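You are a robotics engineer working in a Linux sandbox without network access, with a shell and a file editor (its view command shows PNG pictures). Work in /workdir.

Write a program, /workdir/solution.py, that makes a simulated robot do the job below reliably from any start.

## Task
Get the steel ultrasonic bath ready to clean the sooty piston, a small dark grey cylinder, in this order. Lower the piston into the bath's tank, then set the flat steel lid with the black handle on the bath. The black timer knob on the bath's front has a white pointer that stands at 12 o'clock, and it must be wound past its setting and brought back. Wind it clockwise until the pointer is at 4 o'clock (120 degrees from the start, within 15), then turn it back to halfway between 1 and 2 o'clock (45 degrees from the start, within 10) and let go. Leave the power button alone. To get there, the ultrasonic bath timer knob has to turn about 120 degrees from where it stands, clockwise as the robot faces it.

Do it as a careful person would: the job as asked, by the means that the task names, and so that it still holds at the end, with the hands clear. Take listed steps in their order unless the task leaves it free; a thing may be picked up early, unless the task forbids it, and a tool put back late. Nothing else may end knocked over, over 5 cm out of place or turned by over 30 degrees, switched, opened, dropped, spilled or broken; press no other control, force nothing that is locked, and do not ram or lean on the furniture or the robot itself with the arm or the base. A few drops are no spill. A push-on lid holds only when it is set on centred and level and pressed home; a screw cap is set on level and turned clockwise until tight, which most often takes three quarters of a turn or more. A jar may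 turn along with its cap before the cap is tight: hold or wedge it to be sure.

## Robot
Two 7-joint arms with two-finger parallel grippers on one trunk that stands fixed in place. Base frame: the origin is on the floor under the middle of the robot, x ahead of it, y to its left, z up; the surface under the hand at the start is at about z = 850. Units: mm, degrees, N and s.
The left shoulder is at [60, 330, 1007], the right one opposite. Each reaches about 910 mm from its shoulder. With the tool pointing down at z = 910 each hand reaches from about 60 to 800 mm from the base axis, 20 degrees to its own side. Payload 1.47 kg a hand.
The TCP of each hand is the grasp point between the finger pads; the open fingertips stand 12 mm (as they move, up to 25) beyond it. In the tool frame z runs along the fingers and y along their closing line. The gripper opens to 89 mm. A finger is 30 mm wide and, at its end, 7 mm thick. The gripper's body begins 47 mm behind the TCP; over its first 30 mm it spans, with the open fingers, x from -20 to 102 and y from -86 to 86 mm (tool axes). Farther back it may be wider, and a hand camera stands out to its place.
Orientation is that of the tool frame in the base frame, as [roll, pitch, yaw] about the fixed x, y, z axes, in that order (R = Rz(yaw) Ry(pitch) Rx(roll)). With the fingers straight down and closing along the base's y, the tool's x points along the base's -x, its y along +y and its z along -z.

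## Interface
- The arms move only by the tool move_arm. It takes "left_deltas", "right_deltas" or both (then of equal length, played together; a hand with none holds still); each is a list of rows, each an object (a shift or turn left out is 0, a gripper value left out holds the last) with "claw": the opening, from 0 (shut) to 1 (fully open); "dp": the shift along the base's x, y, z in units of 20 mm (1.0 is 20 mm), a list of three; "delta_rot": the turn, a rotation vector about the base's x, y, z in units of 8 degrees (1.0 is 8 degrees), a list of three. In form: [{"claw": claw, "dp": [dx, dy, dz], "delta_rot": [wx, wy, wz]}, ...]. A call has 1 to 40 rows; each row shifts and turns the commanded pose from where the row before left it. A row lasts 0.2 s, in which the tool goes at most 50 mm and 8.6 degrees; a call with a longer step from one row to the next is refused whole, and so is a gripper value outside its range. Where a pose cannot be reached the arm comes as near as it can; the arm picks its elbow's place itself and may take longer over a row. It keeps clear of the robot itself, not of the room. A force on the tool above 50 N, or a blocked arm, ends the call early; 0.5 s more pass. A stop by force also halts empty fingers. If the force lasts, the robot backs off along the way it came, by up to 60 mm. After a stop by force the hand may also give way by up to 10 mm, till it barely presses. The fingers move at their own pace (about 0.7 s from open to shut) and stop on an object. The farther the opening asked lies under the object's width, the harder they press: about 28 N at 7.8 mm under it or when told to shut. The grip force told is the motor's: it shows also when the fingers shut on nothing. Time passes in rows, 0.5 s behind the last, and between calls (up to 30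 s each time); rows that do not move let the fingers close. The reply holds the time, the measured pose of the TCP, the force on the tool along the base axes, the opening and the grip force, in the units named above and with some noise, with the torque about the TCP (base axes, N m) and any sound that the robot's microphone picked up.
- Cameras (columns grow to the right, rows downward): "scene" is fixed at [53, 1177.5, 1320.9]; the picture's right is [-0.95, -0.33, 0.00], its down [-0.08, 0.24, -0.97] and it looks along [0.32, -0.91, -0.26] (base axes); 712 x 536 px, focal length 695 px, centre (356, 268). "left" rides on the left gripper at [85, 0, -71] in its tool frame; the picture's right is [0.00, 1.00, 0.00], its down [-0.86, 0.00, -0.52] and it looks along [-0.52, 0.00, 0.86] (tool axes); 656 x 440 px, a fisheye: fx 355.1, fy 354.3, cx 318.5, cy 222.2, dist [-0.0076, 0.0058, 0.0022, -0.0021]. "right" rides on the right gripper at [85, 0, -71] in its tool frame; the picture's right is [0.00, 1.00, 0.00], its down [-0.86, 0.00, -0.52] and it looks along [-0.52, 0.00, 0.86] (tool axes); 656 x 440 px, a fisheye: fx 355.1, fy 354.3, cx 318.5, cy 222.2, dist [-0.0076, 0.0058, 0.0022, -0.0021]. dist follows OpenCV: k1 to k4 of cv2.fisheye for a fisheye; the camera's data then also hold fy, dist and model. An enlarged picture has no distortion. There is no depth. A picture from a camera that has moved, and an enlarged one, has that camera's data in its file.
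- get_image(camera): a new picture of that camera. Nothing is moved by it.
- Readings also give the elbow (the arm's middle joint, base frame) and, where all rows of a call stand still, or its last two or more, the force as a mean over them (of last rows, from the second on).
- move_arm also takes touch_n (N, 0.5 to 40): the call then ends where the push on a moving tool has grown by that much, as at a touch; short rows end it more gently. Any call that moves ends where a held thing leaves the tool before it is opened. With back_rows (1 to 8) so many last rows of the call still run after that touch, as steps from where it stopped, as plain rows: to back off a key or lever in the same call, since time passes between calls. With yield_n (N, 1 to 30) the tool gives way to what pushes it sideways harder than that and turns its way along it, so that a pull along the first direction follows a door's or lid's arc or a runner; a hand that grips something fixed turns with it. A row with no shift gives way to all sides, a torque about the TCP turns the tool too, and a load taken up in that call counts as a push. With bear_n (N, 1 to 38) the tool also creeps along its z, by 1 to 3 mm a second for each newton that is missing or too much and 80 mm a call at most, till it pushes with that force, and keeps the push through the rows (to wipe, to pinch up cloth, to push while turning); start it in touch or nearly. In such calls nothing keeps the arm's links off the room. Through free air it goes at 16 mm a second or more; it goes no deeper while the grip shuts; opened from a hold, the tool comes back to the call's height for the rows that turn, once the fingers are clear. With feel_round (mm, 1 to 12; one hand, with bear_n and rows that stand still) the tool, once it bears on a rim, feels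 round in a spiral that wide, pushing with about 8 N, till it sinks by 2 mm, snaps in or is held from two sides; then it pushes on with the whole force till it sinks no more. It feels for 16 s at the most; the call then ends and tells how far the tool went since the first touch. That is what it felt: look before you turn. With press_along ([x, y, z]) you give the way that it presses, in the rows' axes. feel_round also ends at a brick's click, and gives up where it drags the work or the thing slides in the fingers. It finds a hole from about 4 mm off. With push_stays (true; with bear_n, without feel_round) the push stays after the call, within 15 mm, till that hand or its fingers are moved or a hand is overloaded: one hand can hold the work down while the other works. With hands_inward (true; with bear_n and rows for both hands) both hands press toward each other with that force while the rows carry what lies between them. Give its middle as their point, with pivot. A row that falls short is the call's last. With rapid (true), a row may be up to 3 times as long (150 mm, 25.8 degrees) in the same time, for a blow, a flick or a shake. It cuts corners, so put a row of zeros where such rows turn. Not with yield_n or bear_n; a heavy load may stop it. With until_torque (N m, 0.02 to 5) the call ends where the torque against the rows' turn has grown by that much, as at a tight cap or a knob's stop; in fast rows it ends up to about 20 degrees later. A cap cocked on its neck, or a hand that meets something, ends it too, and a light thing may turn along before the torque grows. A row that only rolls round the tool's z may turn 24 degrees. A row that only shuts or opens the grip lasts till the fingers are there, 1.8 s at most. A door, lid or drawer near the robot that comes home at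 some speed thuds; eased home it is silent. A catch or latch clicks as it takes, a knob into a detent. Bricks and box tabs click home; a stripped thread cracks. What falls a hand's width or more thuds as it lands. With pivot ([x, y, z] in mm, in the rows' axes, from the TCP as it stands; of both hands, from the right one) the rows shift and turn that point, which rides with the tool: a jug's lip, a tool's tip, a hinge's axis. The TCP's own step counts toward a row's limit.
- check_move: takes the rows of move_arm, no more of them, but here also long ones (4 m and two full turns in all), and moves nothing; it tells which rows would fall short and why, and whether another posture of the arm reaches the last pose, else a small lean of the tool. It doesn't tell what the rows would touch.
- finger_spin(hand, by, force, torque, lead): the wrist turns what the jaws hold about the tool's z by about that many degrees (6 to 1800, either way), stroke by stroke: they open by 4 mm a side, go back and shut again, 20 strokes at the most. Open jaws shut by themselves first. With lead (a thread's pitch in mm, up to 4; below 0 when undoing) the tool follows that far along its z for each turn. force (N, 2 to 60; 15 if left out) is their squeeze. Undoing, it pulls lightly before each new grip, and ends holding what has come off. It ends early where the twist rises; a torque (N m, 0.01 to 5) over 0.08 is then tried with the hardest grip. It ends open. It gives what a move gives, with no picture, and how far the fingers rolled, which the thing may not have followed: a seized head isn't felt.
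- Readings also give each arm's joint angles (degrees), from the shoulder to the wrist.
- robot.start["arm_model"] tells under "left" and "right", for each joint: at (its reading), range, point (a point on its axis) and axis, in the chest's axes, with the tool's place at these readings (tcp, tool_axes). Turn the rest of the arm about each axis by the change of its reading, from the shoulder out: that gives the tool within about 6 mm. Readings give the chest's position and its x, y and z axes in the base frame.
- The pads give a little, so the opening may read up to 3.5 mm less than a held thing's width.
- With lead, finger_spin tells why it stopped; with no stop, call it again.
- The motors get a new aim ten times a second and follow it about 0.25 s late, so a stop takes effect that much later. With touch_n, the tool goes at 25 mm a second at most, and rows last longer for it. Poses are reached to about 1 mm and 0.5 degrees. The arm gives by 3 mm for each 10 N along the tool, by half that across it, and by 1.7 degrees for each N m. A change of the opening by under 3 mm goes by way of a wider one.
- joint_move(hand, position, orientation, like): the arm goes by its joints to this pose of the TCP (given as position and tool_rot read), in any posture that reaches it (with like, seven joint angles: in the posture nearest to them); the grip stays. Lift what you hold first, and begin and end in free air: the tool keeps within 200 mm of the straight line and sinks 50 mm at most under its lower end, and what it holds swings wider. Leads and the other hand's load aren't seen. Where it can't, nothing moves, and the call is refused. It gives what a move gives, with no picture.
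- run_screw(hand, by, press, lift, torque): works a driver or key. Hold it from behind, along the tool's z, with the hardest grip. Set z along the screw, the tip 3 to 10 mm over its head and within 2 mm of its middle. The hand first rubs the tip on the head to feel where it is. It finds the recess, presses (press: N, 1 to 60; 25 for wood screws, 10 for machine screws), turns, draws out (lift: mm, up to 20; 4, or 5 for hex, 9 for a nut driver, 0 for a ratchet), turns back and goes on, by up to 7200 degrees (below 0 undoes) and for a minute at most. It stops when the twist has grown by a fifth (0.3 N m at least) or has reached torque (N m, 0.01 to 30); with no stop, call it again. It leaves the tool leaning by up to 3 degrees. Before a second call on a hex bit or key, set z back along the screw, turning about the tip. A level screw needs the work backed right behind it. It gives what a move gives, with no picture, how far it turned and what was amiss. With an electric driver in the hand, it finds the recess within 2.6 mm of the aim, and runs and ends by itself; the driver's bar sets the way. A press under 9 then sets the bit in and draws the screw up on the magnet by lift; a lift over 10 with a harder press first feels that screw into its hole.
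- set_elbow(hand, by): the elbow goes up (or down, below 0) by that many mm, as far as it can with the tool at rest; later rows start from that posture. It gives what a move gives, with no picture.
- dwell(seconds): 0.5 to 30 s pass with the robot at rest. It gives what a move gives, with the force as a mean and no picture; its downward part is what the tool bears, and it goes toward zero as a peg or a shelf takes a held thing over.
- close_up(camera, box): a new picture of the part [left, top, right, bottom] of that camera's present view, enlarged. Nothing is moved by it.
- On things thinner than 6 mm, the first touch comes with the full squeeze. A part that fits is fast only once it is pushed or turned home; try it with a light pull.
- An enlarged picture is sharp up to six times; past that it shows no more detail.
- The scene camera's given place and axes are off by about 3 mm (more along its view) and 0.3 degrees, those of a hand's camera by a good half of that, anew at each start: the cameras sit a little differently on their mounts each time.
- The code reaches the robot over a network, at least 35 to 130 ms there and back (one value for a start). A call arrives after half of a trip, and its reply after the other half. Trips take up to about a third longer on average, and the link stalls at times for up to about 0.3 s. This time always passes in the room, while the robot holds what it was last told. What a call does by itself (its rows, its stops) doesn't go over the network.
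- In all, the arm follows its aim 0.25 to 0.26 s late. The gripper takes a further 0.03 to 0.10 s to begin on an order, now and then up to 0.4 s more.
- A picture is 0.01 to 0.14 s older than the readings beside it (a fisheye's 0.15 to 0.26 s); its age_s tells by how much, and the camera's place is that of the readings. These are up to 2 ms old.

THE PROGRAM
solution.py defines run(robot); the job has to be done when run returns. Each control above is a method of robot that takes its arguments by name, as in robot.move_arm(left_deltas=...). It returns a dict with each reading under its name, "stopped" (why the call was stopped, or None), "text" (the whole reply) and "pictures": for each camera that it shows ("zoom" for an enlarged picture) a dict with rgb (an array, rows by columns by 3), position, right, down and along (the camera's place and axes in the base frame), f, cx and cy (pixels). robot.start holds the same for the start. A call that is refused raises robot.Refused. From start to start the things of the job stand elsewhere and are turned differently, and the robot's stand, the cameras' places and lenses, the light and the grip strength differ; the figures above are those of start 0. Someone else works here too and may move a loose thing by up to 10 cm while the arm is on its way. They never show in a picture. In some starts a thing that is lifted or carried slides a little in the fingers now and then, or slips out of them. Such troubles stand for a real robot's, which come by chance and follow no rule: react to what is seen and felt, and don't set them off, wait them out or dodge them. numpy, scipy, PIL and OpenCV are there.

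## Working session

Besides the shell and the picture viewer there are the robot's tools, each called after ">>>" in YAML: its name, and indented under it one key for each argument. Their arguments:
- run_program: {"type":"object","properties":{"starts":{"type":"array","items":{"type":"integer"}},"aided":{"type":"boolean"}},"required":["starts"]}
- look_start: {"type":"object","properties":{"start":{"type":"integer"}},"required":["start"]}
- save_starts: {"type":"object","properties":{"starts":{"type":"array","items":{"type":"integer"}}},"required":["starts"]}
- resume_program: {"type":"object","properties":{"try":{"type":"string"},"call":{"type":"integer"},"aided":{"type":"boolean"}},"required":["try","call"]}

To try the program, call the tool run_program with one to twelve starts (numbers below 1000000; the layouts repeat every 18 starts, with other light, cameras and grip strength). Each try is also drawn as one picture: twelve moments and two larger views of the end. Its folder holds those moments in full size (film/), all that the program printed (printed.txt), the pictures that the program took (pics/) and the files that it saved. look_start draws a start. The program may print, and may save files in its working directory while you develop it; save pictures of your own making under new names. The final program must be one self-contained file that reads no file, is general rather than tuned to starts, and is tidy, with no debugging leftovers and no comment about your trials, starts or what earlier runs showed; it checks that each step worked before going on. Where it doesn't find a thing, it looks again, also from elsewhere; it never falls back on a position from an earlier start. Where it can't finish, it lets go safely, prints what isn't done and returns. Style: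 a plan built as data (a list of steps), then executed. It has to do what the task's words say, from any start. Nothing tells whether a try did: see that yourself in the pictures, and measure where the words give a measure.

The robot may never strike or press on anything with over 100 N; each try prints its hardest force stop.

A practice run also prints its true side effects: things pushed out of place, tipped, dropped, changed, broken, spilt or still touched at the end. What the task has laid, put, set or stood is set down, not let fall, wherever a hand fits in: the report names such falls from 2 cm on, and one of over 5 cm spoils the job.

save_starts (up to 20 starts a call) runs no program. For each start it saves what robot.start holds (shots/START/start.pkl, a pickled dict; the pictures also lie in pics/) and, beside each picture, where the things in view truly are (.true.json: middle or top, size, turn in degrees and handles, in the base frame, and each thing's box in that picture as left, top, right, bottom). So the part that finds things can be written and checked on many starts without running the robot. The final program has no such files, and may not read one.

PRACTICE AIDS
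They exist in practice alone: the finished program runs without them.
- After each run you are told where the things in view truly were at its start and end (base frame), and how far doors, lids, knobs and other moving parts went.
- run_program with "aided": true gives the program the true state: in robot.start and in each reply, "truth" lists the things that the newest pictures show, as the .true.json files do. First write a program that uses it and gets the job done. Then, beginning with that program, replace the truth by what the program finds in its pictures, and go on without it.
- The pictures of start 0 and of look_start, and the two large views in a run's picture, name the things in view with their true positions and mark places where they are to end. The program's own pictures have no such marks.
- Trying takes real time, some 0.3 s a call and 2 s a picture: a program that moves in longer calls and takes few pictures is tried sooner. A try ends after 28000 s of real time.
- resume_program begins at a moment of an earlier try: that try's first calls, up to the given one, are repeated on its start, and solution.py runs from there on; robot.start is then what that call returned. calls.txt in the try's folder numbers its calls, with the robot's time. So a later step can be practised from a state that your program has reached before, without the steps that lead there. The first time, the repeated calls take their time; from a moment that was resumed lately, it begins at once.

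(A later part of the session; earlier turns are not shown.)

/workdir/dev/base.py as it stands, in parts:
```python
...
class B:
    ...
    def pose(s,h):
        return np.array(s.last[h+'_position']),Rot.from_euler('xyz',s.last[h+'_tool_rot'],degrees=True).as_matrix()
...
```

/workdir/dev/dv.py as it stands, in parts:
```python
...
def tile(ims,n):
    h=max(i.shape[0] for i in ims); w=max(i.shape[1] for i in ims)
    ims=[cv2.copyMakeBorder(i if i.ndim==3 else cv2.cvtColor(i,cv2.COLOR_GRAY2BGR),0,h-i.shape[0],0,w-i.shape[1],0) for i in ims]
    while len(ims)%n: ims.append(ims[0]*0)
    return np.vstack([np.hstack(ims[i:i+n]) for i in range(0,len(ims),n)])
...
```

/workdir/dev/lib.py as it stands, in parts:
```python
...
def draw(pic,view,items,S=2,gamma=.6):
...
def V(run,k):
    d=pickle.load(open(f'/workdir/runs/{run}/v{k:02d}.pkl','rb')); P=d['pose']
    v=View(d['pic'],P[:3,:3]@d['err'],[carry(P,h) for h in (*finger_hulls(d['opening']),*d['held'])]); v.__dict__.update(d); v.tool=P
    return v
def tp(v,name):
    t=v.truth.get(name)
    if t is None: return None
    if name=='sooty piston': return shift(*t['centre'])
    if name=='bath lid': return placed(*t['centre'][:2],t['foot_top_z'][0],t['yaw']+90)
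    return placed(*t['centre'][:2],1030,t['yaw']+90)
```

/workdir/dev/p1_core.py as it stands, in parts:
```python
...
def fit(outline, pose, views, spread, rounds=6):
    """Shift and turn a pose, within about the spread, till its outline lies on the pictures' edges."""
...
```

```bash
cd /workdir/dev; cat p2_hand.py p3_plan.py
```

```text
# ---------------------------------------------------------------- driving a hand

READY_HEIGHT = BENCH + 290


def raised(pose, by):
    return shift(z=by) @ pose


def backed(pose, by):
    return pose @ shift(z=-by)


def ready_above(pose):
    return raised(pose, max(READY_HEIGHT - pose[2, 3], 0))


class Hand(Arm):
    """One arm as it is driven: its commanded pose, its readings and its camera."""

    def __init__(self, robot, name):
        super().__init__(robot.start, name)
        self.robot, self.name = robot, name
        self.camera_error = np.zeros(3)
        self.parked = False
        self.read(robot.start)
        self.aim = self.pose

    def call(self, control, **arguments):
        try:
            return getattr(self.robot, control)(**arguments)
        except self.robot.Refused as refusal:
            raise Blocked(f"{control} was refused for the {self.name} hand: {refusal}") from None

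    def read(self, reply):
        self.pose = shift(*reply[self.name + "_position"])
        self.pose[:3, :3] = Rotation.from_euler("xyz", reply[self.name + "_tool_rot"], degrees=True).as_matrix()
        self.force = np.array(reply[self.name + "_contact_force"])
        self.opening = reply[self.name + "_grip_width"]
        self.joints = np.array(reply[self.name + "_joint angles"])

    def calibrate(self, picture):
        """Measure how far the camera is from its given place, by where it sees the open fingers."""
        fingers = fit(pads_outline, self.pose, [View(picture)], (6, 6, 6, 0, 0, 0), 7)
        if fingers.match > 0.6:
            self.camera_error = (self.pose[:3, 3] - fingers.pose[:3, 3]) @ self.pose[:3, :3]

    def view(self, picture=None, held=()):
        """What the camera sees past the fingers and past what they hold."""
        picture = picture or self.call("get_image", camera=self.name)["pictures"][self.name]
        hidden = [carry(self.pose, part) for part in (*finger_hulls(self.opening), *held)]
        return View(picture, self.pose[:3, :3] @ self.camera_error, hidden)

    def rows(self, route, step, step_degrees):
        poses = [self.aim] + subdivided([self.aim, *route], step, step_degrees)
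        steps = (difference(*pair) for pair in zip(poses, poses[1:]))
        return [{"dp": (move / 20).tolist(), "delta_rot": (spin / 8).tolist()} for move, spin in steps]

    def play(self, rows, **options):
        """Run rows; return why they were stopped, or None."""
        self.parked = False
        for first in range(0, len(rows), 40):
            reply = self.call("move_arm", **{self.name + "_deltas": rows[first:first + 40]}, **options)
            self.read(reply)
            if reply["stopped"]:
                self.aim = self.pose
                if "left the tool" in reply["stopped"]:
                    raise Trouble(f"it slipped out of the {self.name} hand")
                return reply["stopped"]
        return None

    def move(self, *route, step=40.0, step_degrees=8.0):
        """Go through free air and come to rest at the route's end."""
        stopped = self.play(self.rows(route, step, step_degrees) + [{}, {}])
        if stopped:
            raise Blocked(f"the {self.name} hand was stopped: {stopped}")
        self.aim = route[-1]
        miss, twist = map(np.linalg.norm, difference(self.pose, self.aim))
        if miss > 8 or twist > 4:
            self.aim = self.pose
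            raise Blocked(f"the {self.name} hand fell short by {miss:.0f} mm and {twist:.0f} degrees")

    def feel(self, *route, force=5.0, step=4.0):
        """Go slowly along a route; tell whether a touch ended it."""
        if self.play(self.rows(route, step, 3.0), touch_n=force):
            return True
        self.aim = route[-1]
        return False

    def distance_to(self, pose):
        return np.linalg.norm(pose[:3, 3] - self.pose[:3, 3])

    def grip(self, opening):
        self.play([{"claw": opening / FULL_OPENING}])

    def holds(self, width, within=4.0):
        return abs(self.opening - width) < within

    def rest(self, seconds=0.5):
        self.read(self.call("dwell", seconds=seconds))

    def can_drive(self, route):
        reply = self.call("check_move", **{self.name + "_deltas": self.rows(route, 1000, 90)})
        return "would fall short" not in reply["text"]

    def swing_to(self, pose, joints):
        """Go to a pose in free air, in the posture nearest to the joint angles given."""
        angles = Rotation.from_matrix(pose[:3, :3]).as_euler("xyz", degrees=True)
        reply = self.call("joint_move", hand=self.name, position=pose[:3, 3].tolist(),
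                          orientation=angles.tolist(), like=joints.tolist())
        self.parked = False
        self.read(reply)
        self.aim = self.pose
        if reply["stopped"]:
            raise Blocked(f"the {self.name} arm was stopped: {reply['stopped']}")

    def withdraw(self):
        """Back out along the fingers, then go up to where the air is free."""
        rise = max(READY_HEIGHT - self.aim[2, 3], 0)
        if rise > 5:
            out = backed(self.aim, min(rise, 140))
            self.move(out, ready_above(out), step=25)

    def park(self):
        """Draw the hand back beside the robot, out of the other one's way."""
        if self.parked:
            return
        side = np.sign(self.shoulder[1])
        inward, outward = (self.shoulder[:2] + offset for offset in ((300, -60 * side), (110, 300 * side)))
        yaw = heading(self.pose[:2, 0]) - self.bearing(self.pose[:3, 3])
        if abs(self.joints[6]) > 100 or self.pose[2, 2] > -0.95:
            yaw = 0.0
        route = [placed(*spot, BENCH + 300, self.bearing(spot) + yaw) @ downward() for spot in (inward, outward)]
        joints, _ = self.follow([route])
        self.swing_to(route[0], joints[0])
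        self.move(route[1], step=50)
        self.parked = True


# ---------------------------------------------------------------- choosing grasps

# A way to handle a thing. Its route is a function of the bath's pose and the thing's, so that
# it can be laid anew after each closer look.
Way = namedtuple("Way", "hand kind route width clearance cost")
PistonRoute = namedtuple("PistonRoute", "ready hover take lift front over inside put")
LidRoute = namedtuple("LidRoute", "ready hover take clear lift front over low put")
KnobRoute = namedtuple("KnobRoute", "ready look take back forth")

PISTON_ROOM, PISTON_RELEASE = 26.0, 14.0
HANDLE_OPENING = 24.0
KNOB_OPENING = 2 * KNOB_RADIUS + 10
STROKE = 44.0


def gap_to_bath(bath, poses, points):
    return bath_gap(carry(np.linalg.inv(bath) @ np.array(poses), points)).min()


def ranked(ways, bath, thing, blocked):
    """The ways that the arms can follow, best first, each with the joints to begin it with."""
    rated = []
    for name in HANDS:
        own = [way for way in ways if way.hand.name == name and way.clearance > 2]
        if not own:
            continue
        for way, joints, margin in zip(own, *own[0].hand.follow([list(way.route(bath, thing)) for way in own])):
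            if margin > 2:
                score = np.sqrt(min(margin / 25, 1)) + np.sqrt(min(way.clearance / 12, 1))
                rated.append((score - way.cost - 0.5 * blocked[name, way.kind], way, joints))
    return [(way, joints) for _, way, joints in sorted(rated, key=lambda entry: -entry[0])]


def tank_spot(bath, hand, grasp, width, height):
    """Where on the tank's floor the piston, held by this grasp, leaves the most room, and that room."""
    points = carry(grasp, hand_points(width + PISTON_RELEASE))
    facing = wrapped(hand.bearing(bath[:3, 3]) - heading(bath[:3, 0]))
    spots = np.array([placed(x, y, height / 2 - TANK_DEPTH, yaw) for x, y, yaw in product(
        range(14, 37, 2), (-15, 0, 15), (0, facing / 2, facing, facing * 1.5))])
    behind = PISTON_RADIUS if height == PISTON_HEIGHT else PISTON_HEIGHT / 2
    room = np.minimum(bath_gap(carry(spots, points)).min(1), TANK_HALF[0] - behind - spots[:, 0, 3])
    reach = np.linalg.norm((bath @ spots)[:, :2, 3] - hand.shoulder[:2], axis=1)
    best = np.argmax(room - 0.02 * reach - 0.05 * np.abs(spots[:, 1, 3]))
    return spots[best], room[best]


def piston_route(yaw, grasp, spot, bath, piston):
    take, put = piston @ turn("z", yaw) @ grasp, bath @ spot @ grasp
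    over, facing = PISTON_HEIGHT / 2 + 25, heading(spot[:3, 0])
    return PistonRoute(
        ready=ready_above(take), hover=raised(take, 75), take=take,
        lift=raised(take, bath[2, 3] + over - piston[2, 3]),
        front=bath @ placed(-150, 0, over, facing) @ grasp,
        over=bath @ placed(-12, spot[1, 3], over, facing) @ turn("y", -6) @ grasp,
        inside=backed(put, 40), put=put)


def piston_ways(hands, bath, piston, stance):
    """Grasps from above, leaning so far that the hand's camera stays off the rim."""
    ways = []
    for hand, (lean, depth) in product(hands, ((13, 25), (17, 24), (21, 21), (24, 18), (28, 16))):
        grasp = shift(z=stance.height / 2 - depth) @ downward(lean) @ shift(lean / 2.2, 0, -fingertip(40))
        if stance is STANDING:
            ahead = hand.bearing(piston[:3, 3]) - heading(piston[:3, 0])
            grips = {2 * PISTON_RADIUS: [ahead + aside for aside in (0, -45, 45, -90, 90, -135, 135)]}
        else:
            grips = {PISTON_HEIGHT: [0, 180], 2 * PISTON_RADIUS: [-90, 90] if depth > PISTON_RADIUS + 3 else []}
        for width, yaws in grips.items():
            spot, room = tank_spot(bath, hand, grasp, width, stance.height)
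            points = hand_points(width + PISTON_ROOM)
            for number, yaw in enumerate(yaws):
                route = partial(piston_route, yaw, grasp, spot)
                take = route(bath, piston).take
                aside = wrapped(heading(take[:2, 0]) - hand.bearing(piston[:3, 3]))
                beside_bath = carry(np.linalg.inv(bath) @ take, points)[:, 0].max() > -BATH_HALF[0] - 15
                ways.append(Way(hand, ("piston", width, number), route, width,
                                clearance=min(room, gap_to_bath(bath, [take], points) / 2),
                                cost=lean / 100 + abs(aside) / 900 + 0.5 * beside_bath))
    return ways


def lid_grasp(side, tip, lean):
    """The deepest grasp of the handle that keeps the fingers off the plate, in the lid's frame."""
    grasp = shift(z=BAR_HEIGHT) @ turn("y", -tip) @ turn("z", side) @ downward(lean)
    lowest = carry(grasp, finger_points(HANDLE_OPENING))[:, 2].min()
    return grasp @ shift(z=(LID_THICK + 3.5 - lowest) / grasp[2, 2])


def lid_route(flip, grasp, shoulders, bath, lid):
    """The lid comes in from the front and a little from the left, and is centred just over the rim."""
    take = lid @ turn("z", flip) @ grasp
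    hover, low, put = backed(take, 110) @ shift(25), bath @ shift(z=8) @ grasp, bath @ grasp
    if lid[2, 3] > bath[2, 3] - 20:
        return LidRoute(ready_above(hover), hover, take, *[raised(take, 8)] * 4, low, put)
    away = min((lid[:2, 3] - shoulder[:2] for shoulder in shoulders), key=np.linalg.norm)
    away *= max(340 / np.linalg.norm(away) - 1, 0)
    level = placed(*(lid[:2, 3] + away), bath[2, 3] + 30, heading(lid[:3, 0]) + flip)
    return LidRoute(
        ready=ready_above(hover), hover=hover, take=take, clear=raised(take, 25), lift=level @ grasp,
        front=bath @ shift(-210, 25, 30) @ grasp, over=bath @ shift(0, 25, 30) @ grasp, low=low, put=put)


def lid_ways(hands, bath, lid):
    ways = []
    slants = (0, 0), (14, 0), (24, 0), (24, 12), (24, -12), (32, 0), (32, 12), (32, -12)
    for hand, flip, side, (tip, lean) in product(hands, (0, 180), (-90, 90), slants):
        route = partial(lid_route, flip, lid_grasp(side, tip, lean), [other.shoulder for other in hands])
        poses = route(bath, lid)
        swing = abs(wrapped(heading(lid[:3, 0]) + flip - heading(bath[:3, 0])))
        if swing < 45 or lid[2, 3] < bath[2, 3] - 20:
            ways.append(Way(hand, ("lid", flip, side), route, BAR_WIDTH,
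                            clearance=gap_to_bath(bath, [poses.take, poses.hover], hand_points(HANDLE_OPENING)),
                            cost=tip / 100 + abs(lean) / 100 + swing / 900))
    return ways


def knob_route(pitch, bath, knob):
    """The fingers come slanting from above; the camera, under them, faces the pointer."""
    grasp = downward(90 - pitch) @ turn("z", 180)
    fingers = carry(grasp, finger_points(2 * KNOB_RADIUS))
    grasp = shift(-3.5 - fingers[:, 0].max(), 0, -18 - fingers[:, 2].min()) @ grasp
    return KnobRoute(
        ready=ready_above(knob @ shift(-100) @ grasp), look=knob @ shift(-45) @ grasp, take=knob @ grasp,
        back=knob @ turn("x", -STROKE / 2) @ grasp, forth=knob @ turn("x", STROKE / 2) @ grasp)


def knob_ways(hands):
    return [Way(hand, ("knob", pitch), partial(knob_route, pitch), 2 * KNOB_RADIUS, 12, (pitch - 45) / 200)
            for hand, pitch in product(hands, (45, 52, 59, 66))]
```

```bash
cd /workdir/dev; cat p4_job.py dev_tail.py lib.py
```

```text
# ---------------------------------------------------------------- the steps

class Job:
    """What is known about the things, and the steps that handle them."""

    def __init__(self, robot):
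        self.hands = [Hand(robot, name) for name in HANDS]
        for hand in self.hands:
            hand.calibrate(robot.start["pictures"][hand.name])
        self.views = [hand.view(robot.start["pictures"][hand.name]) for hand in self.hands]
        self.bath = self.thing = self.stance = None
        self.way = None
        self.carrying = False
        self.blocked = Counter()

    @property
    def route(self):
        return self.way.route(self.bath, self.thing)

    def make_room_for(self, hand):
        for other in self.hands:
            if other is not hand:
                other.park()

    def begin(self, ways):
        """Choose a way of handling the thing and bring its hand to where it starts."""
        self.way = None
        for way, joints in ranked(ways, self.bath, self.thing, self.blocked)[:8]:
            route = way.route(self.bath, self.thing)
            self.make_room_for(way.hand)
            try:
                way.hand.swing_to(route.ready, joints)
            except Blocked:
                continue
            if way.hand.can_drive(route):
                self.way = way
                return way.hand
        raise Trouble("neither hand has a way to it")

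    def outlooks(self):
        """The latest wide views; then new ones, from other places high over the bench."""
        if self.views:
            yield self.views
        spots = [(hand, hand.shoulder[:2] + (ahead, aside * np.sign(hand.shoulder[1])), yaw * np.sign(hand.shoulder[1]))
                 for ahead, aside, yaw in ((270, -150, 0), (210, 150, 30), (400, -280, -35)) for hand in self.hands]
        if self.thing is not None:
            spots.sort(key=lambda spot: np.linalg.norm(spot[1] - self.thing[:2, 3]))
        for hand, place, yaw in spots:
            pose = placed(*place, BENCH + 380, yaw + 180) @ downward()
            try:
                self.make_room_for(hand)
                hand.swing_to(pose, hand.follow([[pose]])[0][0])
            except Blocked:
                continue
            self.views = [hand.view()]
            yield self.views

    def search(self, seek):
        for views in self.outlooks():
            found = seek(views)
            if found:
                return found
        raise Trouble("it is not to be seen from any side")

    def check_bath(self, view, least_seen):
        """Measure the bath anew in a close view."""
        found = fit(bath_outline, self.bath, [view], (8, 8, 0, 0, 0, 3))
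        if found.match < 0.3 or found.seen < least_seen:
            raise Trouble("the bath is not where it was seen")
        self.bath = found.pose

    def find_bath(self):
        self.bath = self.search(seek_bath).pose

    def find_piston(self):
        def off_bath(point):
            return (np.abs((point - self.bath[:3, 3]) @ self.bath[:3, :2]) > BATH_HALF + 17).any()
        self.thing, self.stance = self.search(partial(seek_piston, floor=BENCH, area=WORKSPACE, allowed=off_bath))

    def sight_piston(self, spread, least):
        found = piston_near([self.way.hand.view()], self.thing, self.stance, spread, least)
        if not found:
            raise Trouble("the piston is no longer where it was seen")
        self.thing = found.pose

    def close_on_thing(self):
        hand = self.way.hand
        hand.grip(0)
        hand.rest()
        if not hand.holds(self.way.width):
            raise Trouble(f"the fingers closed to {hand.opening:.0f} mm, not to {self.way.width:.0f}")

    def carry_on(self, *route, **pace):
        self.way.hand.move(*route, **pace)
        if not self.way.hand.holds(self.way.width):
            raise Trouble("it is no longer held as it was taken")

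    def pick_piston(self):
        hand = self.begin(piston_ways(self.hands, self.bath, self.thing, self.stance))
        hand.move(self.route.hover)
        self.sight_piston(10, 0.6)
        hand.grip(self.way.width + PISTON_ROOM)
        hand.move(raised(self.route.take, 40))
        if hand.feel(self.route.take, step=5):
            raise Blocked("the fingers met something beside the piston")
        self.sight_piston(6, 0.4)
        if hand.distance_to(self.route.take) > 3:
            hand.move(self.route.take, step=5)
        self.close_on_thing()
        self.carrying = True
        self.carry_on(self.route.lift, step=30)

    def lower_piston(self):
        hand, route = self.way.hand, self.route
        self.carry_on(route.front, route.over, step=30)
        piston = box_points((-25, 25), (-25, 25), (-30, 25))
        self.check_bath(hand.view(held=[carry(np.linalg.inv(route.take) @ self.thing, piston)]), 0.4)
        route = self.route
        touched = (hand.feel(route.over, route.inside, backed(route.put, 8), step=5)
                   or hand.feel(route.put, raised(route.put, -10), force=3, step=1.5))
        if not touched or hand.distance_to(route.put) > 18:
            raise Blocked("the piston did not come to rest on the tank's floor")
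        hand.grip(self.way.width + PISTON_RELEASE)
        self.carrying = False
        hand.move(backed(hand.aim, 40), route.over, step=15)
        hand.grip(FULL_OPENING)

    def check_piston(self):
        hand, route = self.way.hand, self.route
        if hand.distance_to(route.over) > 10:
            hand.move(ready_above(route.front), ready_above(route.over), route.over)
        view = hand.view()
        hand.move(ready_above(route.over), ready_above(route.front))

        def in_tank(point):
            return (np.abs((point - self.bath[:3, 3]) @ self.bath[:3, :2]) < TANK_HALF - 12).all()
        if not seek_piston([view], self.bath[2, 3] - TANK_DEPTH, (self.bath[:2, 3], (120, 120)), in_tank):
            raise Trouble("the piston is not to be seen in the tank")
        self.check_bath(view, 0.4)
        self.thing = self.bath @ shift(-280, 230)

    def find_lid(self):
        self.thing = self.search(partial(seek_lid, bath=self.bath)).pose

    def pick_lid(self):
        hand = self.begin(lid_ways(self.hands, self.bath, self.thing))
        hand.move(self.route.hover)
        found = lid_near([hand.view()], self.thing, 10)
        if not found:
            raise Trouble("the lid is no longer where it was seen")
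        self.thing = found.pose
        take = self.route.take
        hand.grip(HANDLE_OPENING)
        hand.move(backed(take, 40))
        if hand.feel(take):
            if hand.distance_to(take) > 8:
                raise Blocked("the fingers met something before they were round the handle")
            hand.move(backed(hand.aim, 3))
        found = fit(lid_outline, self.thing, [hand.view()], (6, 0, 0, 0, 0, 2))
        if found.match < 0.3:
            raise Trouble("the lid is not under the fingers")
        self.close_on_thing()
        self.carrying = True
        self.carry_on(self.route.clear, step=10)

    def set_lid(self):
        hand, route = self.way.hand, self.route
        self.carry_on(route.lift, route.front, route.over, step=25, step_degrees=6)
        sunk = raised(route.over, route.low[2, 3] - route.over[2, 3])
        touched = hand.feel(sunk, route.low, force=3) or hand.feel(raised(route.put, -10), step=1.5)
        if not touched or hand.pose[2, 3] > route.put[2, 3] + 18:
            raise Blocked("the lid did not come to rest on the rim")
        hand.grip(HANDLE_OPENING)
        self.carrying = False
        hand.move(backed(hand.aim, 40), step=15)
        hand.grip(FULL_OPENING)

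    def check_lid(self):
        hand, route = self.way.hand, self.route
        hand.move(backed(route.put, 120) @ shift(25))
        found = lid_near([hand.view()], self.bath, 10)
        hand.move(ready_above(raised(self.bath @ shift(-210) @ np.linalg.inv(self.bath) @ route.put, 100)))
        self.thing = self.bath
        if not found:
            raise Trouble("the lid is not to be seen square on the bath")
        miss, twist = difference(self.bath, found.pose)
        if np.linalg.norm(miss) > 6 or np.linalg.norm(twist) > 3:
            raise Trouble(f"the lid is off by {np.linalg.norm(miss):.0f} mm and {np.linalg.norm(twist):.0f} degrees")

    def reach_knob(self):
        self.thing = self.bath @ shift(*KNOB_AT)
        hand = self.begin(knob_ways(self.hands))
        hand.move(self.route.look)
        view = hand.view()
        self.check_bath(view, 0.15)
        self.thing = knob_near(view, self.bath @ shift(*KNOB_AT), 5)
        hand.grip(KNOB_OPENING)
        if hand.feel(self.route.take):
            if hand.distance_to(self.route.take) > 5:
                raise Blocked("the fingers met something before they were round the knob")
            self.thing = self.thing @ shift(-hand.distance_to(self.route.take) - 2.5)
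            hand.move(self.route.take)

    def roll_round_knob(self, angle):
        hand, knob = self.way.hand, self.thing
        grasp = np.linalg.inv(knob) @ self.route.take
        now = Rotation.from_matrix((np.linalg.inv(knob) @ hand.aim @ np.linalg.inv(grasp))[:3, :3])
        angles = np.linspace(now.as_rotvec(degrees=True)[0], angle, 2 + int(STROKE / 4))[1:]
        hand.move(*(knob @ turn("x", part) @ grasp for part in angles))

    def turn_knob(self, target):
        """Turn in strokes, reading the pointer after each with the fingers open."""
        hand = self.way.hand
        for _ in range(8):
            left = target - pointer_angle(hand.view(), self.thing)
            if abs(left) < 4:
                return
            stroke = left / np.ceil(abs(left) / STROKE)
            self.roll_round_knob(-stroke / 2)
            self.close_on_thing()
            self.roll_round_knob(stroke / 2)
            hand.grip(KNOB_OPENING)
        raise Trouble(f"the pointer stayed {abs(left):.0f} degrees from its mark")

    def leave_knob(self, target):
        hand = self.way.hand
        self.roll_round_knob(0)
        hand.move(self.route.look, step=10)
        angle = pointer_angle(hand.view(), self.thing)
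        if abs(angle - target) > 7:
            raise Trouble(f"the pointer stands at {angle:.0f} degrees")
        hand.move(self.route.ready)
        hand.grip(FULL_OPENING)

    def put_back(self):
        """Set what is held down where it was taken from, or else right below."""
        hand, route = self.way.hand, self.route
        try:
            hand.withdraw()
            over_bath = hand.distance_to(self.bath) < np.linalg.norm((ready_above(route.front) - self.bath)[:3, 3])
            hand.move(*[route.front] * int(over_bath), route.lift, raised(route.take, 25), step=25)
        except Blocked as trouble:
            print(f"On the way back: {trouble}.")
        hand.feel(raised(hand.aim, BENCH - hand.aim[2, 3]), force=4, step=5)

    def get_clear(self, trouble):
        """After a trouble: let go safely and bring the working hand up into free air."""
        self.views = []
        if self.way is None:
            return
        hand = self.way.hand
        self.blocked[hand.name, self.way.kind] += isinstance(trouble, Blocked)
        hand.rest(2.0)
        if self.carrying and hand.opening > 3:
            try:
                self.put_back()
            except Trouble as further:
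                print(f"While putting it back: {further}.")
        self.carrying = False
        try:
            hand.grip(min(max(hand.opening, self.way.width) + 12, FULL_OPENING))
            hand.withdraw()
            hand.grip(FULL_OPENING)
        except Trouble as further:
            print(f"While getting clear: {further}.")


# ---------------------------------------------------------------- the plan

Step = namedtuple("Step", "name action back_to")
WOUND, SETTING = 120.0, 45.0
TRIES = 5

PLAN = [
    Step("find the bath", Job.find_bath, "find the bath"),
    Step("find the piston", Job.find_piston, "find the piston"),
    Step("pick up the piston", Job.pick_piston, "find the piston"),
    Step("lower the piston into the tank", Job.lower_piston, "see the piston in the tank"),
    Step("see the piston in the tank", Job.check_piston, "find the piston"),
    Step("find the lid", Job.find_lid, "find the lid"),
    Step("pick up the lid", Job.pick_lid, "find the lid"),
    Step("set the lid on the bath", Job.set_lid, "find the lid"),
    Step("see the lid square on the bath", Job.check_lid, "find the lid"),
    Step("reach the timer knob", Job.reach_knob, "reach the timer knob"),
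    Step("wind the knob to 4 o'clock", partial(Job.turn_knob, target=WOUND), "reach the timer knob"),
    Step("turn the knob back to its setting", partial(Job.turn_knob, target=SETTING), "reach the timer knob"),
    Step("let go of the knob", partial(Job.leave_knob, target=SETTING), "reach the timer knob"),
]


def run(robot):
    job = Job(robot)
    names = [step.name for step in PLAN]
    failures, index = Counter(), 0
    while index < len(PLAN):
        step = PLAN[index]
        try:
            step.action(job)
            index += 1
        except Trouble as trouble:
            print(f"Could not {step.name}: {trouble}.")
            job.get_clear(trouble)
            failures[step.name] += 1
            index = names.index(step.back_to)
            if failures[step.name] >= TRIES:
                print("Not done: " + "; ".join(names[index:]) + ".")
                return
    print("Done: the piston is in the tank, the lid is on and the timer is set.")


# ================= DEV
import pickle, time
np.set_printoptions(precision=1, suppress=True, linewidth=200)
_S = dict(n=0, step='', truth={}, log=[], job=None)
def _log(*a): _S['log'].append(' '.join(map(str, a)))
_call = Hand.call
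def call(self, control, **kw):
    r = _call(self, control, **kw)
    if control == 'get_image':
        _S['truth'] = {t['name']: t for t in r.get('truth') or []}
    elif control == 'check_move':
        _log('    check', r['text'][:150])
    else:
        n = self.name; rows = kw.get(n + '_deltas', [])
        _log('  %6.1f' % r['time'], n[0], control[:5], len(rows), kw.get('touch_n', ''), np.array(r[n + '_position']), 'F', np.array(r[n + '_contact_force']), 'w', r[n + '_grip_width'], 'q', np.array(r[n + '_joint angles']).round().astype(int), r['stopped'] or '', r.get('heard') or '')
        _S['t'] = r['time']
    return r
Hand.call = call
_view = Hand.view
def view(self, picture=None, held=()):
    pic = picture or self.call('get_image', camera=self.name)['pictures'][self.name]
    v = _view(self, pic, held); j = _S['job']
    pickle.dump(dict(pic=pic, pose=self.pose, opening=self.opening, err=self.camera_error, held=held, truth=_S['truth'], step=_S['step'], hand=self.name, bath=j and j.bath, thing=j and j.thing), open('v%02d.pkl' % _S['n'], 'wb'))
    _log('  view', _S['n']); _S['n'] += 1
    return v
Hand.view = view
_judge = judge
def judge(o, p, v):
    f = _judge(o, p, v)
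    if _S['step'][:4] != 'find' and f.match > (.5 if 'see the pis' in _S['step'] and 'bath' not in o.__name__ else -9):
        _log('    fit', o.__name__[:-8], p[:3, 3], 'yaw %.1f tilt %.1f m %.2f s %.2f' % (heading(p[:, 0]), np.degrees(np.arccos(min(p[2, 2], 1))), f.match, f.seen))
    return f
_pa = pointer_angle
def pointer_angle(v, k):
    a = _pa(v, k); _log('    pointer %.1f' % a, _S['truth'].get('ultrasonic bath timer knob', {}).get('now')); _S.setdefault('ang', []).append(round(a)); return a
_begin = Job.begin
def begin(self, ways):
    h = _begin(self, ways); _log('    way', h.name, self.way.kind, 'clear %.1f cost %.2f' % (self.way.clearance, self.way.cost)); return h
Job.begin = begin
def _wrap(st):
    def act(job):
        _S['step'] = st.name; _S['job'] = job; _log('#', st.name); t = time.process_time()
        try: st.action(job)
        except Trouble as e: _log('!!', e); raise
        _log('    ok cpu %.1f' % (time.process_time() - t), 'bath', job.bath[:2, 3], '%.1f' % heading(job.bath[:, 0]), 'thing', None if job.thing is None else job.thing[:3, 3], 'lying' if job.stance is LYING else '')
    return st._replace(action=act)
PLAN = [_wrap(s) for s in PLAN]
_run = run
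def run(robot):
    try: _run(robot)
    finally:
        open('log.txt', 'w').write('\n'.join(_S['log'])); print('t', _S.get('t'), _S.get('ang'))
import os
from dv import *
for f in os.environ.get('PARTS','p0_head p1_core p1_things').split():
    if os.path.exists(f'/workdir/dev/{f}.py'): exec(compile(open(f'/workdir/dev/{f}.py').read(),f,'exec'))
np.set_printoptions(precision=2,suppress=True,linewidth=200)
IDS=sorted(map(int,os.listdir('/workdir/shots')))
def toolpose(s,c):
    P=shift(*s[c+'_position']); P[:3,:3]=Rotation.from_euler('xyz',s[c+'_tool_rot'],degrees=True).as_matrix(); return P
def draw(pic,view,items,S=2,gamma=.6):
    im=(255*(pic['rgb'][...,::-1]/255.)**gamma).astype(np.uint8)
    im=cv2.resize(im,None,fx=S,fy=S,interpolation=cv2.INTER_CUBIC)
    m=cv2.resize(np.isnan(view.tones[...,0]).astype(np.uint8),None,fx=S,fy=S)>0
    im[m]=im[m]*.7+np.array([60,0,0])
    for outline,pose,col in items:
        for uv in view.pixels(carry(pose,outline(view.eye(pose))))[:,::2].reshape(-1,2):
            if np.abs(uv).max()<3000: cv2.circle(im,tuple(((uv+.5)*S-.5).round().astype(int).tolist()),1,col,-1)
    return im
def startviews(i,cal=True):
    s=start(i); vs=[]
    for c in HANDS:
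        P=toolpose(s,c); pic=s['pictures'][c]
        off=P[:3,3]-fit(pads_outline,P,[View(pic)],(6,6,6,0,0,0),7).pose[:3,3] if cal else 0
        vs.append(View(pic,off,[carry(P,h) for h in finger_hulls(89)])); vs[-1].pic=pic
    return vs
def trueposes(T):
    t=T['ultrasonic bath']; b=placed(*t['centre'][:2],1030,t['yaw']+90)
    t=T['bath lid']; l=placed(*t['centre'][:2],850,t['yaw']+90)
    return b,l,shift(*T['sooty piston']['centre'][:2],873.5)
_cal={}
def runview(run,n):
    d=L(run,n); i=int(run.split('start')[1]); s=start(i); P=d['pose']; pic=d['pic']
    own=(pic['position']-P[:3,3])@P[:3,:3]
    c=min(HANDS,key=lambda c:np.linalg.norm((s['pictures'][c]['position']-toolpose(s,c)[:3,3])@toolpose(s,c)[:3,:3]-own))
    if (i,c) not in _cal:
        Q=toolpose(s,c); _cal[i,c]=-(np.linalg.inv(Q)@fit(pads_outline,Q,[View(s['pictures'][c])],(6,6,6,0,0,0),7).pose)[:3,3]
    v=View(pic,P[:3,:3]@_cal[i,c],[carry(P,h) for h in finger_hulls(d['opening'])]); v.pic=pic; v.tool=P; v.truth={t['name']:t for t in d['truth']}
    return v
import glob
def V(run,k):
    d=pickle.load(open(f'/workdir/runs/{run}/v{k:02d}.pkl','rb')); P=d['pose']
    v=View(d['pic'],P[:3,:3]@d['err'],[carry(P,h) for h in (*finger_hulls(d['opening']),*d['held'])]); v.__dict__.update(d); v.tool=P
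    return v
def tp(v,name):
    t=v.truth.get(name)
    if t is None: return None
    if name=='sooty piston': return shift(*t['centre'])
    if name=='bath lid': return placed(*t['centre'][:2],t['foot_top_z'][0],t['yaw']+90)
    return placed(*t['centre'][:2],1030,t['yaw']+90)
```

```bash
cd /workdir; ls runs; ls runs/008_start0; cut -c1-190 runs/008_start0/log.txt | head -120; cat dev/dv.py
```

```text
002_start10
003_start0
004_start0
005_start0
006_start10
006_start3
006_start4
008_start0
008_start10
008_start4
calls.txt
film
film.png
log.txt
pics
printed.txt
solution.py
v00.pkl
v01.pkl
v02.pkl
v03.pkl
v04.pkl
v05.pkl
v06.pkl
v07.pkl
v08.pkl
v09.pkl
v10.pkl
v11.pkl
v12.pkl
v13.pkl
v14.pkl
v15.pkl
v16.pkl
v17.pkl
v18.pkl
v19.pkl
v20.pkl
v21.pkl
v22.pkl
v23.pkl
v24.pkl
v25.pkl
v26.pkl
v27.pkl
v28.pkl
v29.pkl
v30.pkl
v31.pkl
v32.pkl
v33.pkl
v34.pkl
v35.pkl
v36.pkl
v37.pkl
v38.pkl
v39.pkl
v40.pkl
v41.pkl
    fit pads [ 320.2  227.6 1268.7] yaw -180.0 tilt 180.0 m 0.95 s 1.00
    fit pads [ 316.5  -53.2 1227.5] yaw 180.0 tilt 180.0 m 1.00 s 1.00
  view 0
  view 1
# find the bath
    ok cpu 4.2 bath [648.9 157. ] -0.7 thing None 
# find the piston
    ok cpu 2.4 bath [648.9 157. ] -0.7 thing [229.1   8.5 873.5] 
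# pick up the piston
    11.9 r joint 0  [ 359.6 -270.1 1149.4] F [ 0.4 -0.6 -0.2] w 89.0 q [ 11 -30   0 115   0  96   0]  
    15.2 r move_ 13  [ 170.7 -630.2 1150.6] F [-0.3  0.7  0.9] w 89.0 q [-21 -35 -31 112 -18  99  21]  
    18.5 l joint 0  [ 229.1    8.1 1139.6] F [-0.8 -0.4  0.4] w 88.6 q [ 59 -32   2 121   1  77  -1]  
    check every row is in reach
    way left ('piston', 40.0, 0) clear 13.6 cost 0.13
    20.7 l move_ 7  [229.5   7.6 971.7] F [-0.5 -0.3  0.6] w 88.6 q [ 60 -31   2 148   2  49  -1]  
  view 2
    fit standing [230.5   5.7 873.5] yaw 0.0 tilt 0.0 m 0.82 s 1.00
    21.9 l move_ 1  [229.4   7.8 971.6] F [ 0.3 -0.4 -0.5] w 65.8 q [ 60 -31   2 148   2  49  -1]  
    23.1 l move_ 3  [230.4   5.  936.3] F [ 0.1 -0.1  0.6] w 65.8 q [ 60 -27   3 152   2  42  -2]  
    25.4 l move_ 8 5.0 [230.5   5.1 896.8] F [ 0.  -0.6 -0.4] w 65.8 q [ 60 -23   3 156   2  34  -2]  
  view 3
    fit standing [230.6   3.8 873.5] yaw 0.0 tilt 0.0 m 0.47 s 1.00
    27.3 l move_ 1  [230.4   5.2 897. ] F [-0.3 -0.2  0.1] w 39.8 q [ 60 -23   3 156   2  34  -2]  
    28.4 l dwell 0  [230.4   5.2 897. ] F [ 0.3  0.7 -0.3] w 39.8 q [ 60 -23   3 156   2  34  -2]  
    30.9 l move_ 9  [ 231.8    3.5 1100.7] F [ 0.9 -0.1 -0.7] w 39.6 q [ 60 -32   2 128   1  71  -1]  
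    ok cpu 2.1 bath [648.9 157. ] -0.7 thing [230.6   3.8 873.5] 
# lower the piston into the tank
    35.1 l move_ 18  [ 634.8  156.3 1101.3] F [ 0.1  0.7 -1.1] w 39.6 q [ 31  10 -13  89  -4  63  19]  
  view 4
    fit bath [ 650.1  159.3 1030. ] yaw -0.4 tilt 0.0 m 0.98 s 0.69
    42.1 l move_ 31 5.0 [675.1 158.8 964.6] F [ 0.   0.  -0.9] w 39.6 q [ 29  24 -15  90   3  54  14]  
    44.2 l move_ 13 3 [676.2 159.1 959. ] F [-0.2  0.5  0.4] w 39.5 q [ 29  25 -15  90   3  53  14] stopped in row 7 (left hand): the force on the tool changed by as much as was asked; the c
    45.2 l move_ 1  [676.2 159.2 959. ] F [0.3 0.1 0. ] w 53.4 q [ 29  25 -15  90   3  53  14]  
    48.7 l move_ 13  [ 636.3  158.8 1102. ] F [-1.4 -0.8  1.2] w 53.4 q [ 32  10 -15  89  -3  63  18]  
    50.0 l move_ 1  [ 636.4  158.6 1101.4] F [-0.3 -0.5  0.4] w 88.3 q [ 32  10 -15  89  -3  63  18]  
    ok cpu 0.1 bath [650.1 159.3] -0.4 thing [230.6   3.8 873.5] 
# see the piston in the tank
  view 5
    52.2 l move_ 7  [ 500.6  160.4 1140.1] F [-0.9  0.  -0.6] w 88.3 q [ 35 -10 -10 103  -7  76  26]  
    fit standing [674.8 159.2 933.5] yaw 0.0 tilt 0.0 m 0.89 s 1.00
    fit bath [ 650.5  159.1 1030. ] yaw -0.4 tilt 0.0 m 1.00 s 0.78
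    ok cpu 0.3 bath [650.5 159.1] -0.4 thing [ 372.1  391.1 1030. ] 
# find the lid
    ok cpu 3.8 bath [650.5 159.1] -0.4 thing [327.2 492.1 850. ] 
# pick up the lid
    61.7 l joint 0  [ 320.1  467.8 1140. ] F [-0.4  0.4 -0.5] w 88.3 q [ -26  -33   -1  118   -1   95 -132]  
    check every row is in reach
    way left ('lid', 0, -90) clear 236.5 cost 0.02
    63.7 l move_ 6  [321.  468.4 990.9] F [-0.4 -0.3  0. ] w 88.3 q [ -26  -36   -2  145   -1   71 -132]  
  view 6
    fit lid [326.3 492.7 850. ] yaw -15.3 tilt 0.0 m 0.99 s 0.85
    65.3 l move_ 1  [321.1 468.4 991.1] F [ 1.   0.5 -0.3] w 24.0 q [ -26  -36   -2  145   -1   71 -132]  
    66.8 l move_ 4  [326.2 492.5 921.6] F [ 1.1 -0.1  0.8] w 24.0 q [ -26  -29   -5  152   -3   57 -134]  
    69.4 l move_ 10 5.0 [326.7 492.8 881.3] F [-0.1  0.3 -0.2] w 24.0 q [ -26  -24   -6  156   -3   49 -134]  
  view 7
    fit lid [326.  492.8 850. ] yaw -15.1 tilt 0.0 m 0.99 s 0.40
    70.8 l move_ 1  [326.8 492.9 881.4] F [-0.5 -0.1  1. ] w 7.4 q [ -26  -24   -6  156   -3   49 -134]  
    71.9 l dwell 0  [326.7 492.8 881.4] F [-0.1  0.7  0.3] w 7.4 q [ -26  -24   -6  156   -3   49 -134]  
    73.6 l move_ 5  [326.4 492.6 906.2] F [ 0.2  0.3 -1.8] w 7.4 q [ -26  -27   -6  153   -3   54 -134]  
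    ok cpu 1.7 bath [650.5 159.1] -0.4 thing [326.3 492.7 850. ] 
# set the lid on the bath
    80.8 l move_ 33  [ 651.5  183.6 1090.7] F [ 0.8  0.2 -1.9] w 7.4 q [ -4  35  34  52 -19  97 -68]  
    84.0 l move_ 13 3 [ 652.2  158.5 1068.5] F [ 0.6  0.9 -2.2] w 7.4 q [ -3  35  34  56 -19  94 -66]  
    86.4 l move_ 12 5.0 [ 651.7  157.8 1061.4] F [-0.3  0.5 -1.2] w 7.4 q [ -3  35  34  58 -19  92 -65] stopped in row 9 (left hand): the force on the tool changed by as much as was asked; t
    87.4 l move_ 1  [ 651.5  158.8 1061.4] F [ 0.2  0.3 -0.5] w 23.7 q [ -3  35  34  58 -19  92 -65]  
    89.0 l move_ 5  [ 651.3  157.9 1100.4] F [-0.4 -1.   0.1] w 23.7 q [  2  39  33  43 -20 102 -66]  
    90.8 l move_ 1  [ 651.3  158.  1100.3] F [ 0.5  0.2 -0.1] w 88.6 q [  2  39  33  43 -20 102 -66]  
    ok cpu 0.1 bath [650.5 159.1] -0.4 thing [326.3 492.7 850. ] 
# see the lid square on the bath
    91.8 l move_ 5  [ 650.6  152.8 1119.6] F [ 0.6 -0.1  0.7] w 88.6 q [ 10  47  28  24 -22 112 -69]  
!! the left hand fell short by 64 mm and 0 degrees
    94.4 l dwell 0  [ 650.1  152.8 1119.8] F [-0.1 -0.8  0.4] w 88.6 q [ 10  47  28  24 -22 112 -69]  
    95.2 l move_ 1  [ 650.1  152.8 1119.8] F [-0.4  0.4  0.3] w 88.6 q [ 10  47  28  24 -22 112 -69]  
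    96.1 l move_ 4  [ 649.8  152.9 1120.8] F [-0.7  0.7  0. ] w 88.6 q [ 10  47  28  23 -22 112 -69]  
# find the lid
   101.2 l joint 0  [ 270.5  479.8 1229.7] F [-0.8  0.4 -0.4] w 88.6 q [-92 -40  26 100  18 116 147]  
  view 8
   111.3 l joint 0  [ 330.1  179.8 1229.8] F [-0.3  0.4  0.3] w 88.6 q [  37  -24   -5   96   -2  108 -148]  
  view 9
   120.8 l joint 0  [ 459.8   50.1 1229.8] F [-0.1  0.7  0.6] w 88.6 q [ 79  30 -82  52  34 119 162]  
  view 10
   127.8 l joint 0  [ 360.   270.1 1149.6] F [ 0.4 -0.5  0.2] w 88.6 q [ 11 -30   0 115   0  96   0]  
   131.0 l move_ 13  [ 170.2  630.3 1150.5] F [ 0.8 -0.2 -0.5] w 88.6 q [-20 -36 -31 112 -18  99  20]  
   135.4 r joint 0  [ 460.   -50.3 1230.2] F [-0.2  0.  -1.5] w 89.0 q [  -9   31   84   52  -36  119 -161]  
  view 11
    ok cpu 11.7 bath [650.5 159.1] -0.4 thing [ 656.9  156.7 1030. ] 
# pick up the lid
   142.7 r joint 0  [ 359.8 -270.  1149.7] F [-0.7 -0.1 -0.5] w 89.0 q [ 11 -31   0 115   0  95   0]  
   145.9 r move_ 13  [ 170.1 -629.1 1149.5] F [-1.   0.4 -0.1] w 89.0 q [-21 -36 -31 112 -18  99  20]  
   149.2 l joint 0  [ 627.8  183.3 1171.3] F [-1.3  0.   0.1] w 88.3 q [ 14  14   2  69  -4  83 105]  
    check every row is in reach
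    way left ('lid', 0, 90) clear 35.2 cost 0.14
   151.3 l move_ 3  [ 628.7  180.9 1172. ] F [0.7 0.5 0.6] w 88.9 q [ 15  15   2  69  -4  83 106]  
  view 12
    fit lid [ 652.4  155.2 1030. ] yaw -0.8 tilt 0.0 m 0.74 s 0.88
    fit lid [ 648.6  159.7 1035.8] yaw -0.3 tilt 1.3 m 0.93 s 0.70
    fit lid [ 648.5  162.3 1036.7] yaw -0.6 tilt 0.6 m 0.93 s 0.70
   152.8 l move_ 1  [ 628.7  181.  1172. ] F [-0.3 -0.3 -0.5] w 24.3 q [ 15  15   2  69  -4  83 106]  
   154.2 l move_ 4  [ 635.4  160.6 1111.1] F [-0.3  0.2 -0.4] w 24.3 q [ 16  14   2  80  -6  73 109]  
   157.1 l move_ 11 5.0 [ 646.4  160.9 1072.2] F [-0.4 -0.3 -0.1] w 24.3 q [ 16  16   2  84  -6  67 109]  
  view 13
    fit lid [ 652.7  162.3 1036.7] yaw -0.9 tilt 0.6 m 0.32 s 0.38
   158.3 l move_ 1  [ 646.6  160.8 1072.6] F [0.5 0.3 1. ] w 8.2 q [ 16  16   2  84  -6  67 109]  
   159.4 l dwell 0  [ 646.6  160.8 1072.6] F [0.  0.1 0.8] w 8.2 q [ 16  16   2  84  -6  67 109]  
   160.7 l move_ 3  [ 646.2  161.1 1080.3] F [-0.4 -0.3 -2.1] w 8.2 q [ 16  16   2  83  -6  69 109]  
    ok cpu 0.9 bath [650.5 159.1] -0.4 thing [ 648.5  162.3 1036.7] 
# set the lid on the bath
   162.3 l move_ 5  [ 646.2  161.1 1080.5] F [ 0.2  0.  -1.7] w 8.2 q [ 16  16   2  83  -6  69 109]  
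   163.6 l move_ 3 3 [ 647.8  157.9 1073.7] F [ 0.9  0.7 -1.3] w 8.2 q [ 16  16   2  83  -6  67 109]  
   165.1 l move_ 12 5.0 [ 648.8  158.1 1072.4] F [-1.1 -0.5 -1.6] w 8.2 q [ 16  16   2  84  -6  67 109] stopped in row 4 (left hand): the force on the tool changed by as much as was asked; t
   166.1 l move_ 1  [ 648.9  158.3 1072.5] F [-0.9 -0.5 -0.5] w 23.8 q [ 16  16   2  83  -5  67 109]  
   167.8 l move_ 5  [ 638.6  157.5 1111.7] F [-0.4 -0.1 -0.1] w 23.8 q [ 16  15   2  78  -5  73 109]  
   169.0 l move_ 1  [ 638.6  157.5 1111.5] F [-0.3  1.  -0.5] w 88.5 q [ 16  15   2  78  -5  73 109]  
    ok cpu 0.0 bath [650.5 159.1] -0.4 thing [ 648.5  162.3 1036.7] 
# see the lid square on the bath
   170.4 l move_ 4  [ 618.4  184.2 1181. ] F [ 0.  -0.1  0.2] w 88.5 q [ 15  13   2  69  -4  84 106]  
  view 14
    fit lid [ 653.4  153.2 1030. ] yaw -0.5 tilt 0.0 m 0.87 s 1.00
    fit lid [ 646.6  152.9 1035.4] yaw -0.6 tilt 4.0 m 0.97 s 1.00
    fit lid [ 646.5  152.9 1035.1] yaw -0.5 tilt 4.5 m 0.97 s 1.00
import numpy as np, cv2, pickle
from scipy.spatial.transform import Rotation as Rot
def project(p,P):
    d=np.asarray(P,float)-p['position']; x,y,z=d@p['right'],d@p['down'],d@p['along']
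    if p.get('model')=='fisheye':
        r=np.hypot(x,y)+1e-9; t=np.arctan2(r,z); k=p['dist']; td=t*(1+k[0]*t**2+k[1]*t**4+k[2]*t**6+k[3]*t**8)
        return np.stack([p['f']*x/r*td+p['cx'],p['fy']*y/r*td+p['cy']],-1)
    return np.stack([p['f']*x/z+p['cx'],p['f']*y/z+p['cy']],-1)
def ortho(p,o,u,v,ur,vr,s=2,grid=20,gain=1,gamma=1,off=0.0):
    a=np.arange(ur[0],ur[1],1/s); b=np.arange(vr[0],vr[1],1/s)
    P=np.asarray(o,float)+a[None,:,None]*np.asarray(u,float)+b[:,None,None]*np.asarray(v,float)
    uv=(project(p,P)+off).astype(np.float32)
    im=cv2.remap(p['rgb'][...,::-1].copy(),uv[...,0],uv[...,1],cv2.INTER_CUBIC)
    im=np.clip(255*(im/255.)**gamma*gain,0,255).astype(np.uint8)
    if grid:
        ov=im.copy()
        for g in range(-1000,1000,grid):
            if ur[0]<=g<ur[1]: x=int((g-ur[0])*s); cv2.line(ov,(x,0),(x,9999),(0,255,0),1); cv2.putText(im,str(g),(x+1,10),0,.35,(0,255,255));cv2.putText(ov,str(g),(x+1,10),0,.35,(0,255,255))
            if vr[0]<=g<vr[1]: y=int((g-vr[0])*s); cv2.line(ov,(0,y),(9999,y),(0,255,0),1); cv2.putText(im,str(g),(0,y-1),0,.35,(0,255,255));cv2.putText(ov,str(g),(0,y-1),0,.35,(0,255,255))
        im=cv2.addWeighted(im,.75,ov,.25,0)
    return im
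def tile(ims,n):
    h=max(i.shape[0] for i in ims); w=max(i.shape[1] for i in ims)
    ims=[cv2.copyMakeBorder(i if i.ndim==3 else cv2.cvtColor(i,cv2.COLOR_GRAY2BGR),0,h-i.shape[0],0,w-i.shape[1],0) for i in ims]
    while len(ims)%n: ims.append(ims[0]*0)
    return np.vstack([np.hstack(ims[i:i+n]) for i in range(0,len(ims),n)])
def L(run,n): return pickle.load(open(f'/workdir/runs/{run}/{n}.pkl','rb'))
import json
def start(i): return pickle.load(open(f'/workdir/shots/{i}/start.pkl','rb'))
def truth(i):
    th={}
    for c in ['scene','left','right']:
        for t in json.load(open(f'/workdir/shots/{i}/pics/000_{c}.true.json'))['things']: th[t['name']]=t
    return th
def bathframe(i):
    t=truth(i)['ultrasonic bath']; y=np.radians(t['yaw']+90)
    return np.array(t['centre'][:2]+[0.]),np.array([np.cos(y),np.sin(y),0]),np.array([-np.sin(y),np.cos(y),0])
def ray(p,u,v):
    x=(u-p['cx'])/p['f']; y=(v-p['cy'])/p.get('fy',p['f'])
    if p.get('model')=='fisheye':
        r=np.hypot(x,y); d=np.array([np.sin(r)*x/r,np.sin(r)*y/r,np.cos(r)])
    else: d=np.array([x,y,1.])
    d=d@np.array([p['right'],p['down'],p['along']]); return d/np.linalg.norm(d)
def tri(obs):
    A=np.zeros((3,3));b=np.zeros(3)
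    for o,d in obs:
        M=np.eye(3)-np.outer(d,d);A+=M;b+=M@o
    return np.linalg.solve(A,b)
```

View /workdir/start0/pics/000_scene.png

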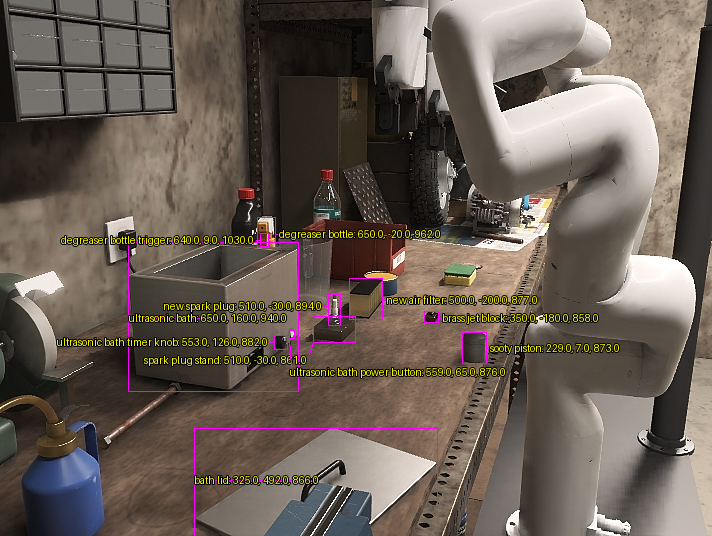

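```bash
cd /workdir/dev; cat > t10.py <<'E'
from lib import *
ims=[]
for run,k in [('008_start0',3),('008_start4',3),('008_start10',3),('008_start0',14)]:
    v=V(run,k); print(run,k,v.step,v.hand)
    if 'piston' in v.step:
        p=tp(v,'sooty piston'); f=fit(standing_outline,v.thing,[v],(6,6,0,0,0,0)); print(p[:3,3],f.pose[:3,3],f.match,f.seen)
        ims.append(draw(v.pic,v,[(standing_outline,f.pose,(0,255,0))],S=2)[200:880,300:1000])
    else:
        p=tp(v,'bath lid'); ims.append(draw(v.pic,v,[(lid_outline,p,(0,255,0))],S=2)[0:680,300:1000])
cv2.imwrite('/tmp/a.png',tile(ims,2))
E
python t10.py
```

```text
008_start0 3 pick up the piston left
[229.   7. 873.] [230.62   3.78 873.5 ] 0.4691432108739754 1.0
008_start4 3 pick up the piston right
[ 544. -146.  873.] [ 547.78 -144.81  873.5 ] 0.7542412455592836 1.0
008_start10 3 pick up the piston left
[561. 161. 873.] [564.81 162.41 873.5 ] 0.4005501392212781 1.0
008_start0 14 see the lid square on the bath left
```

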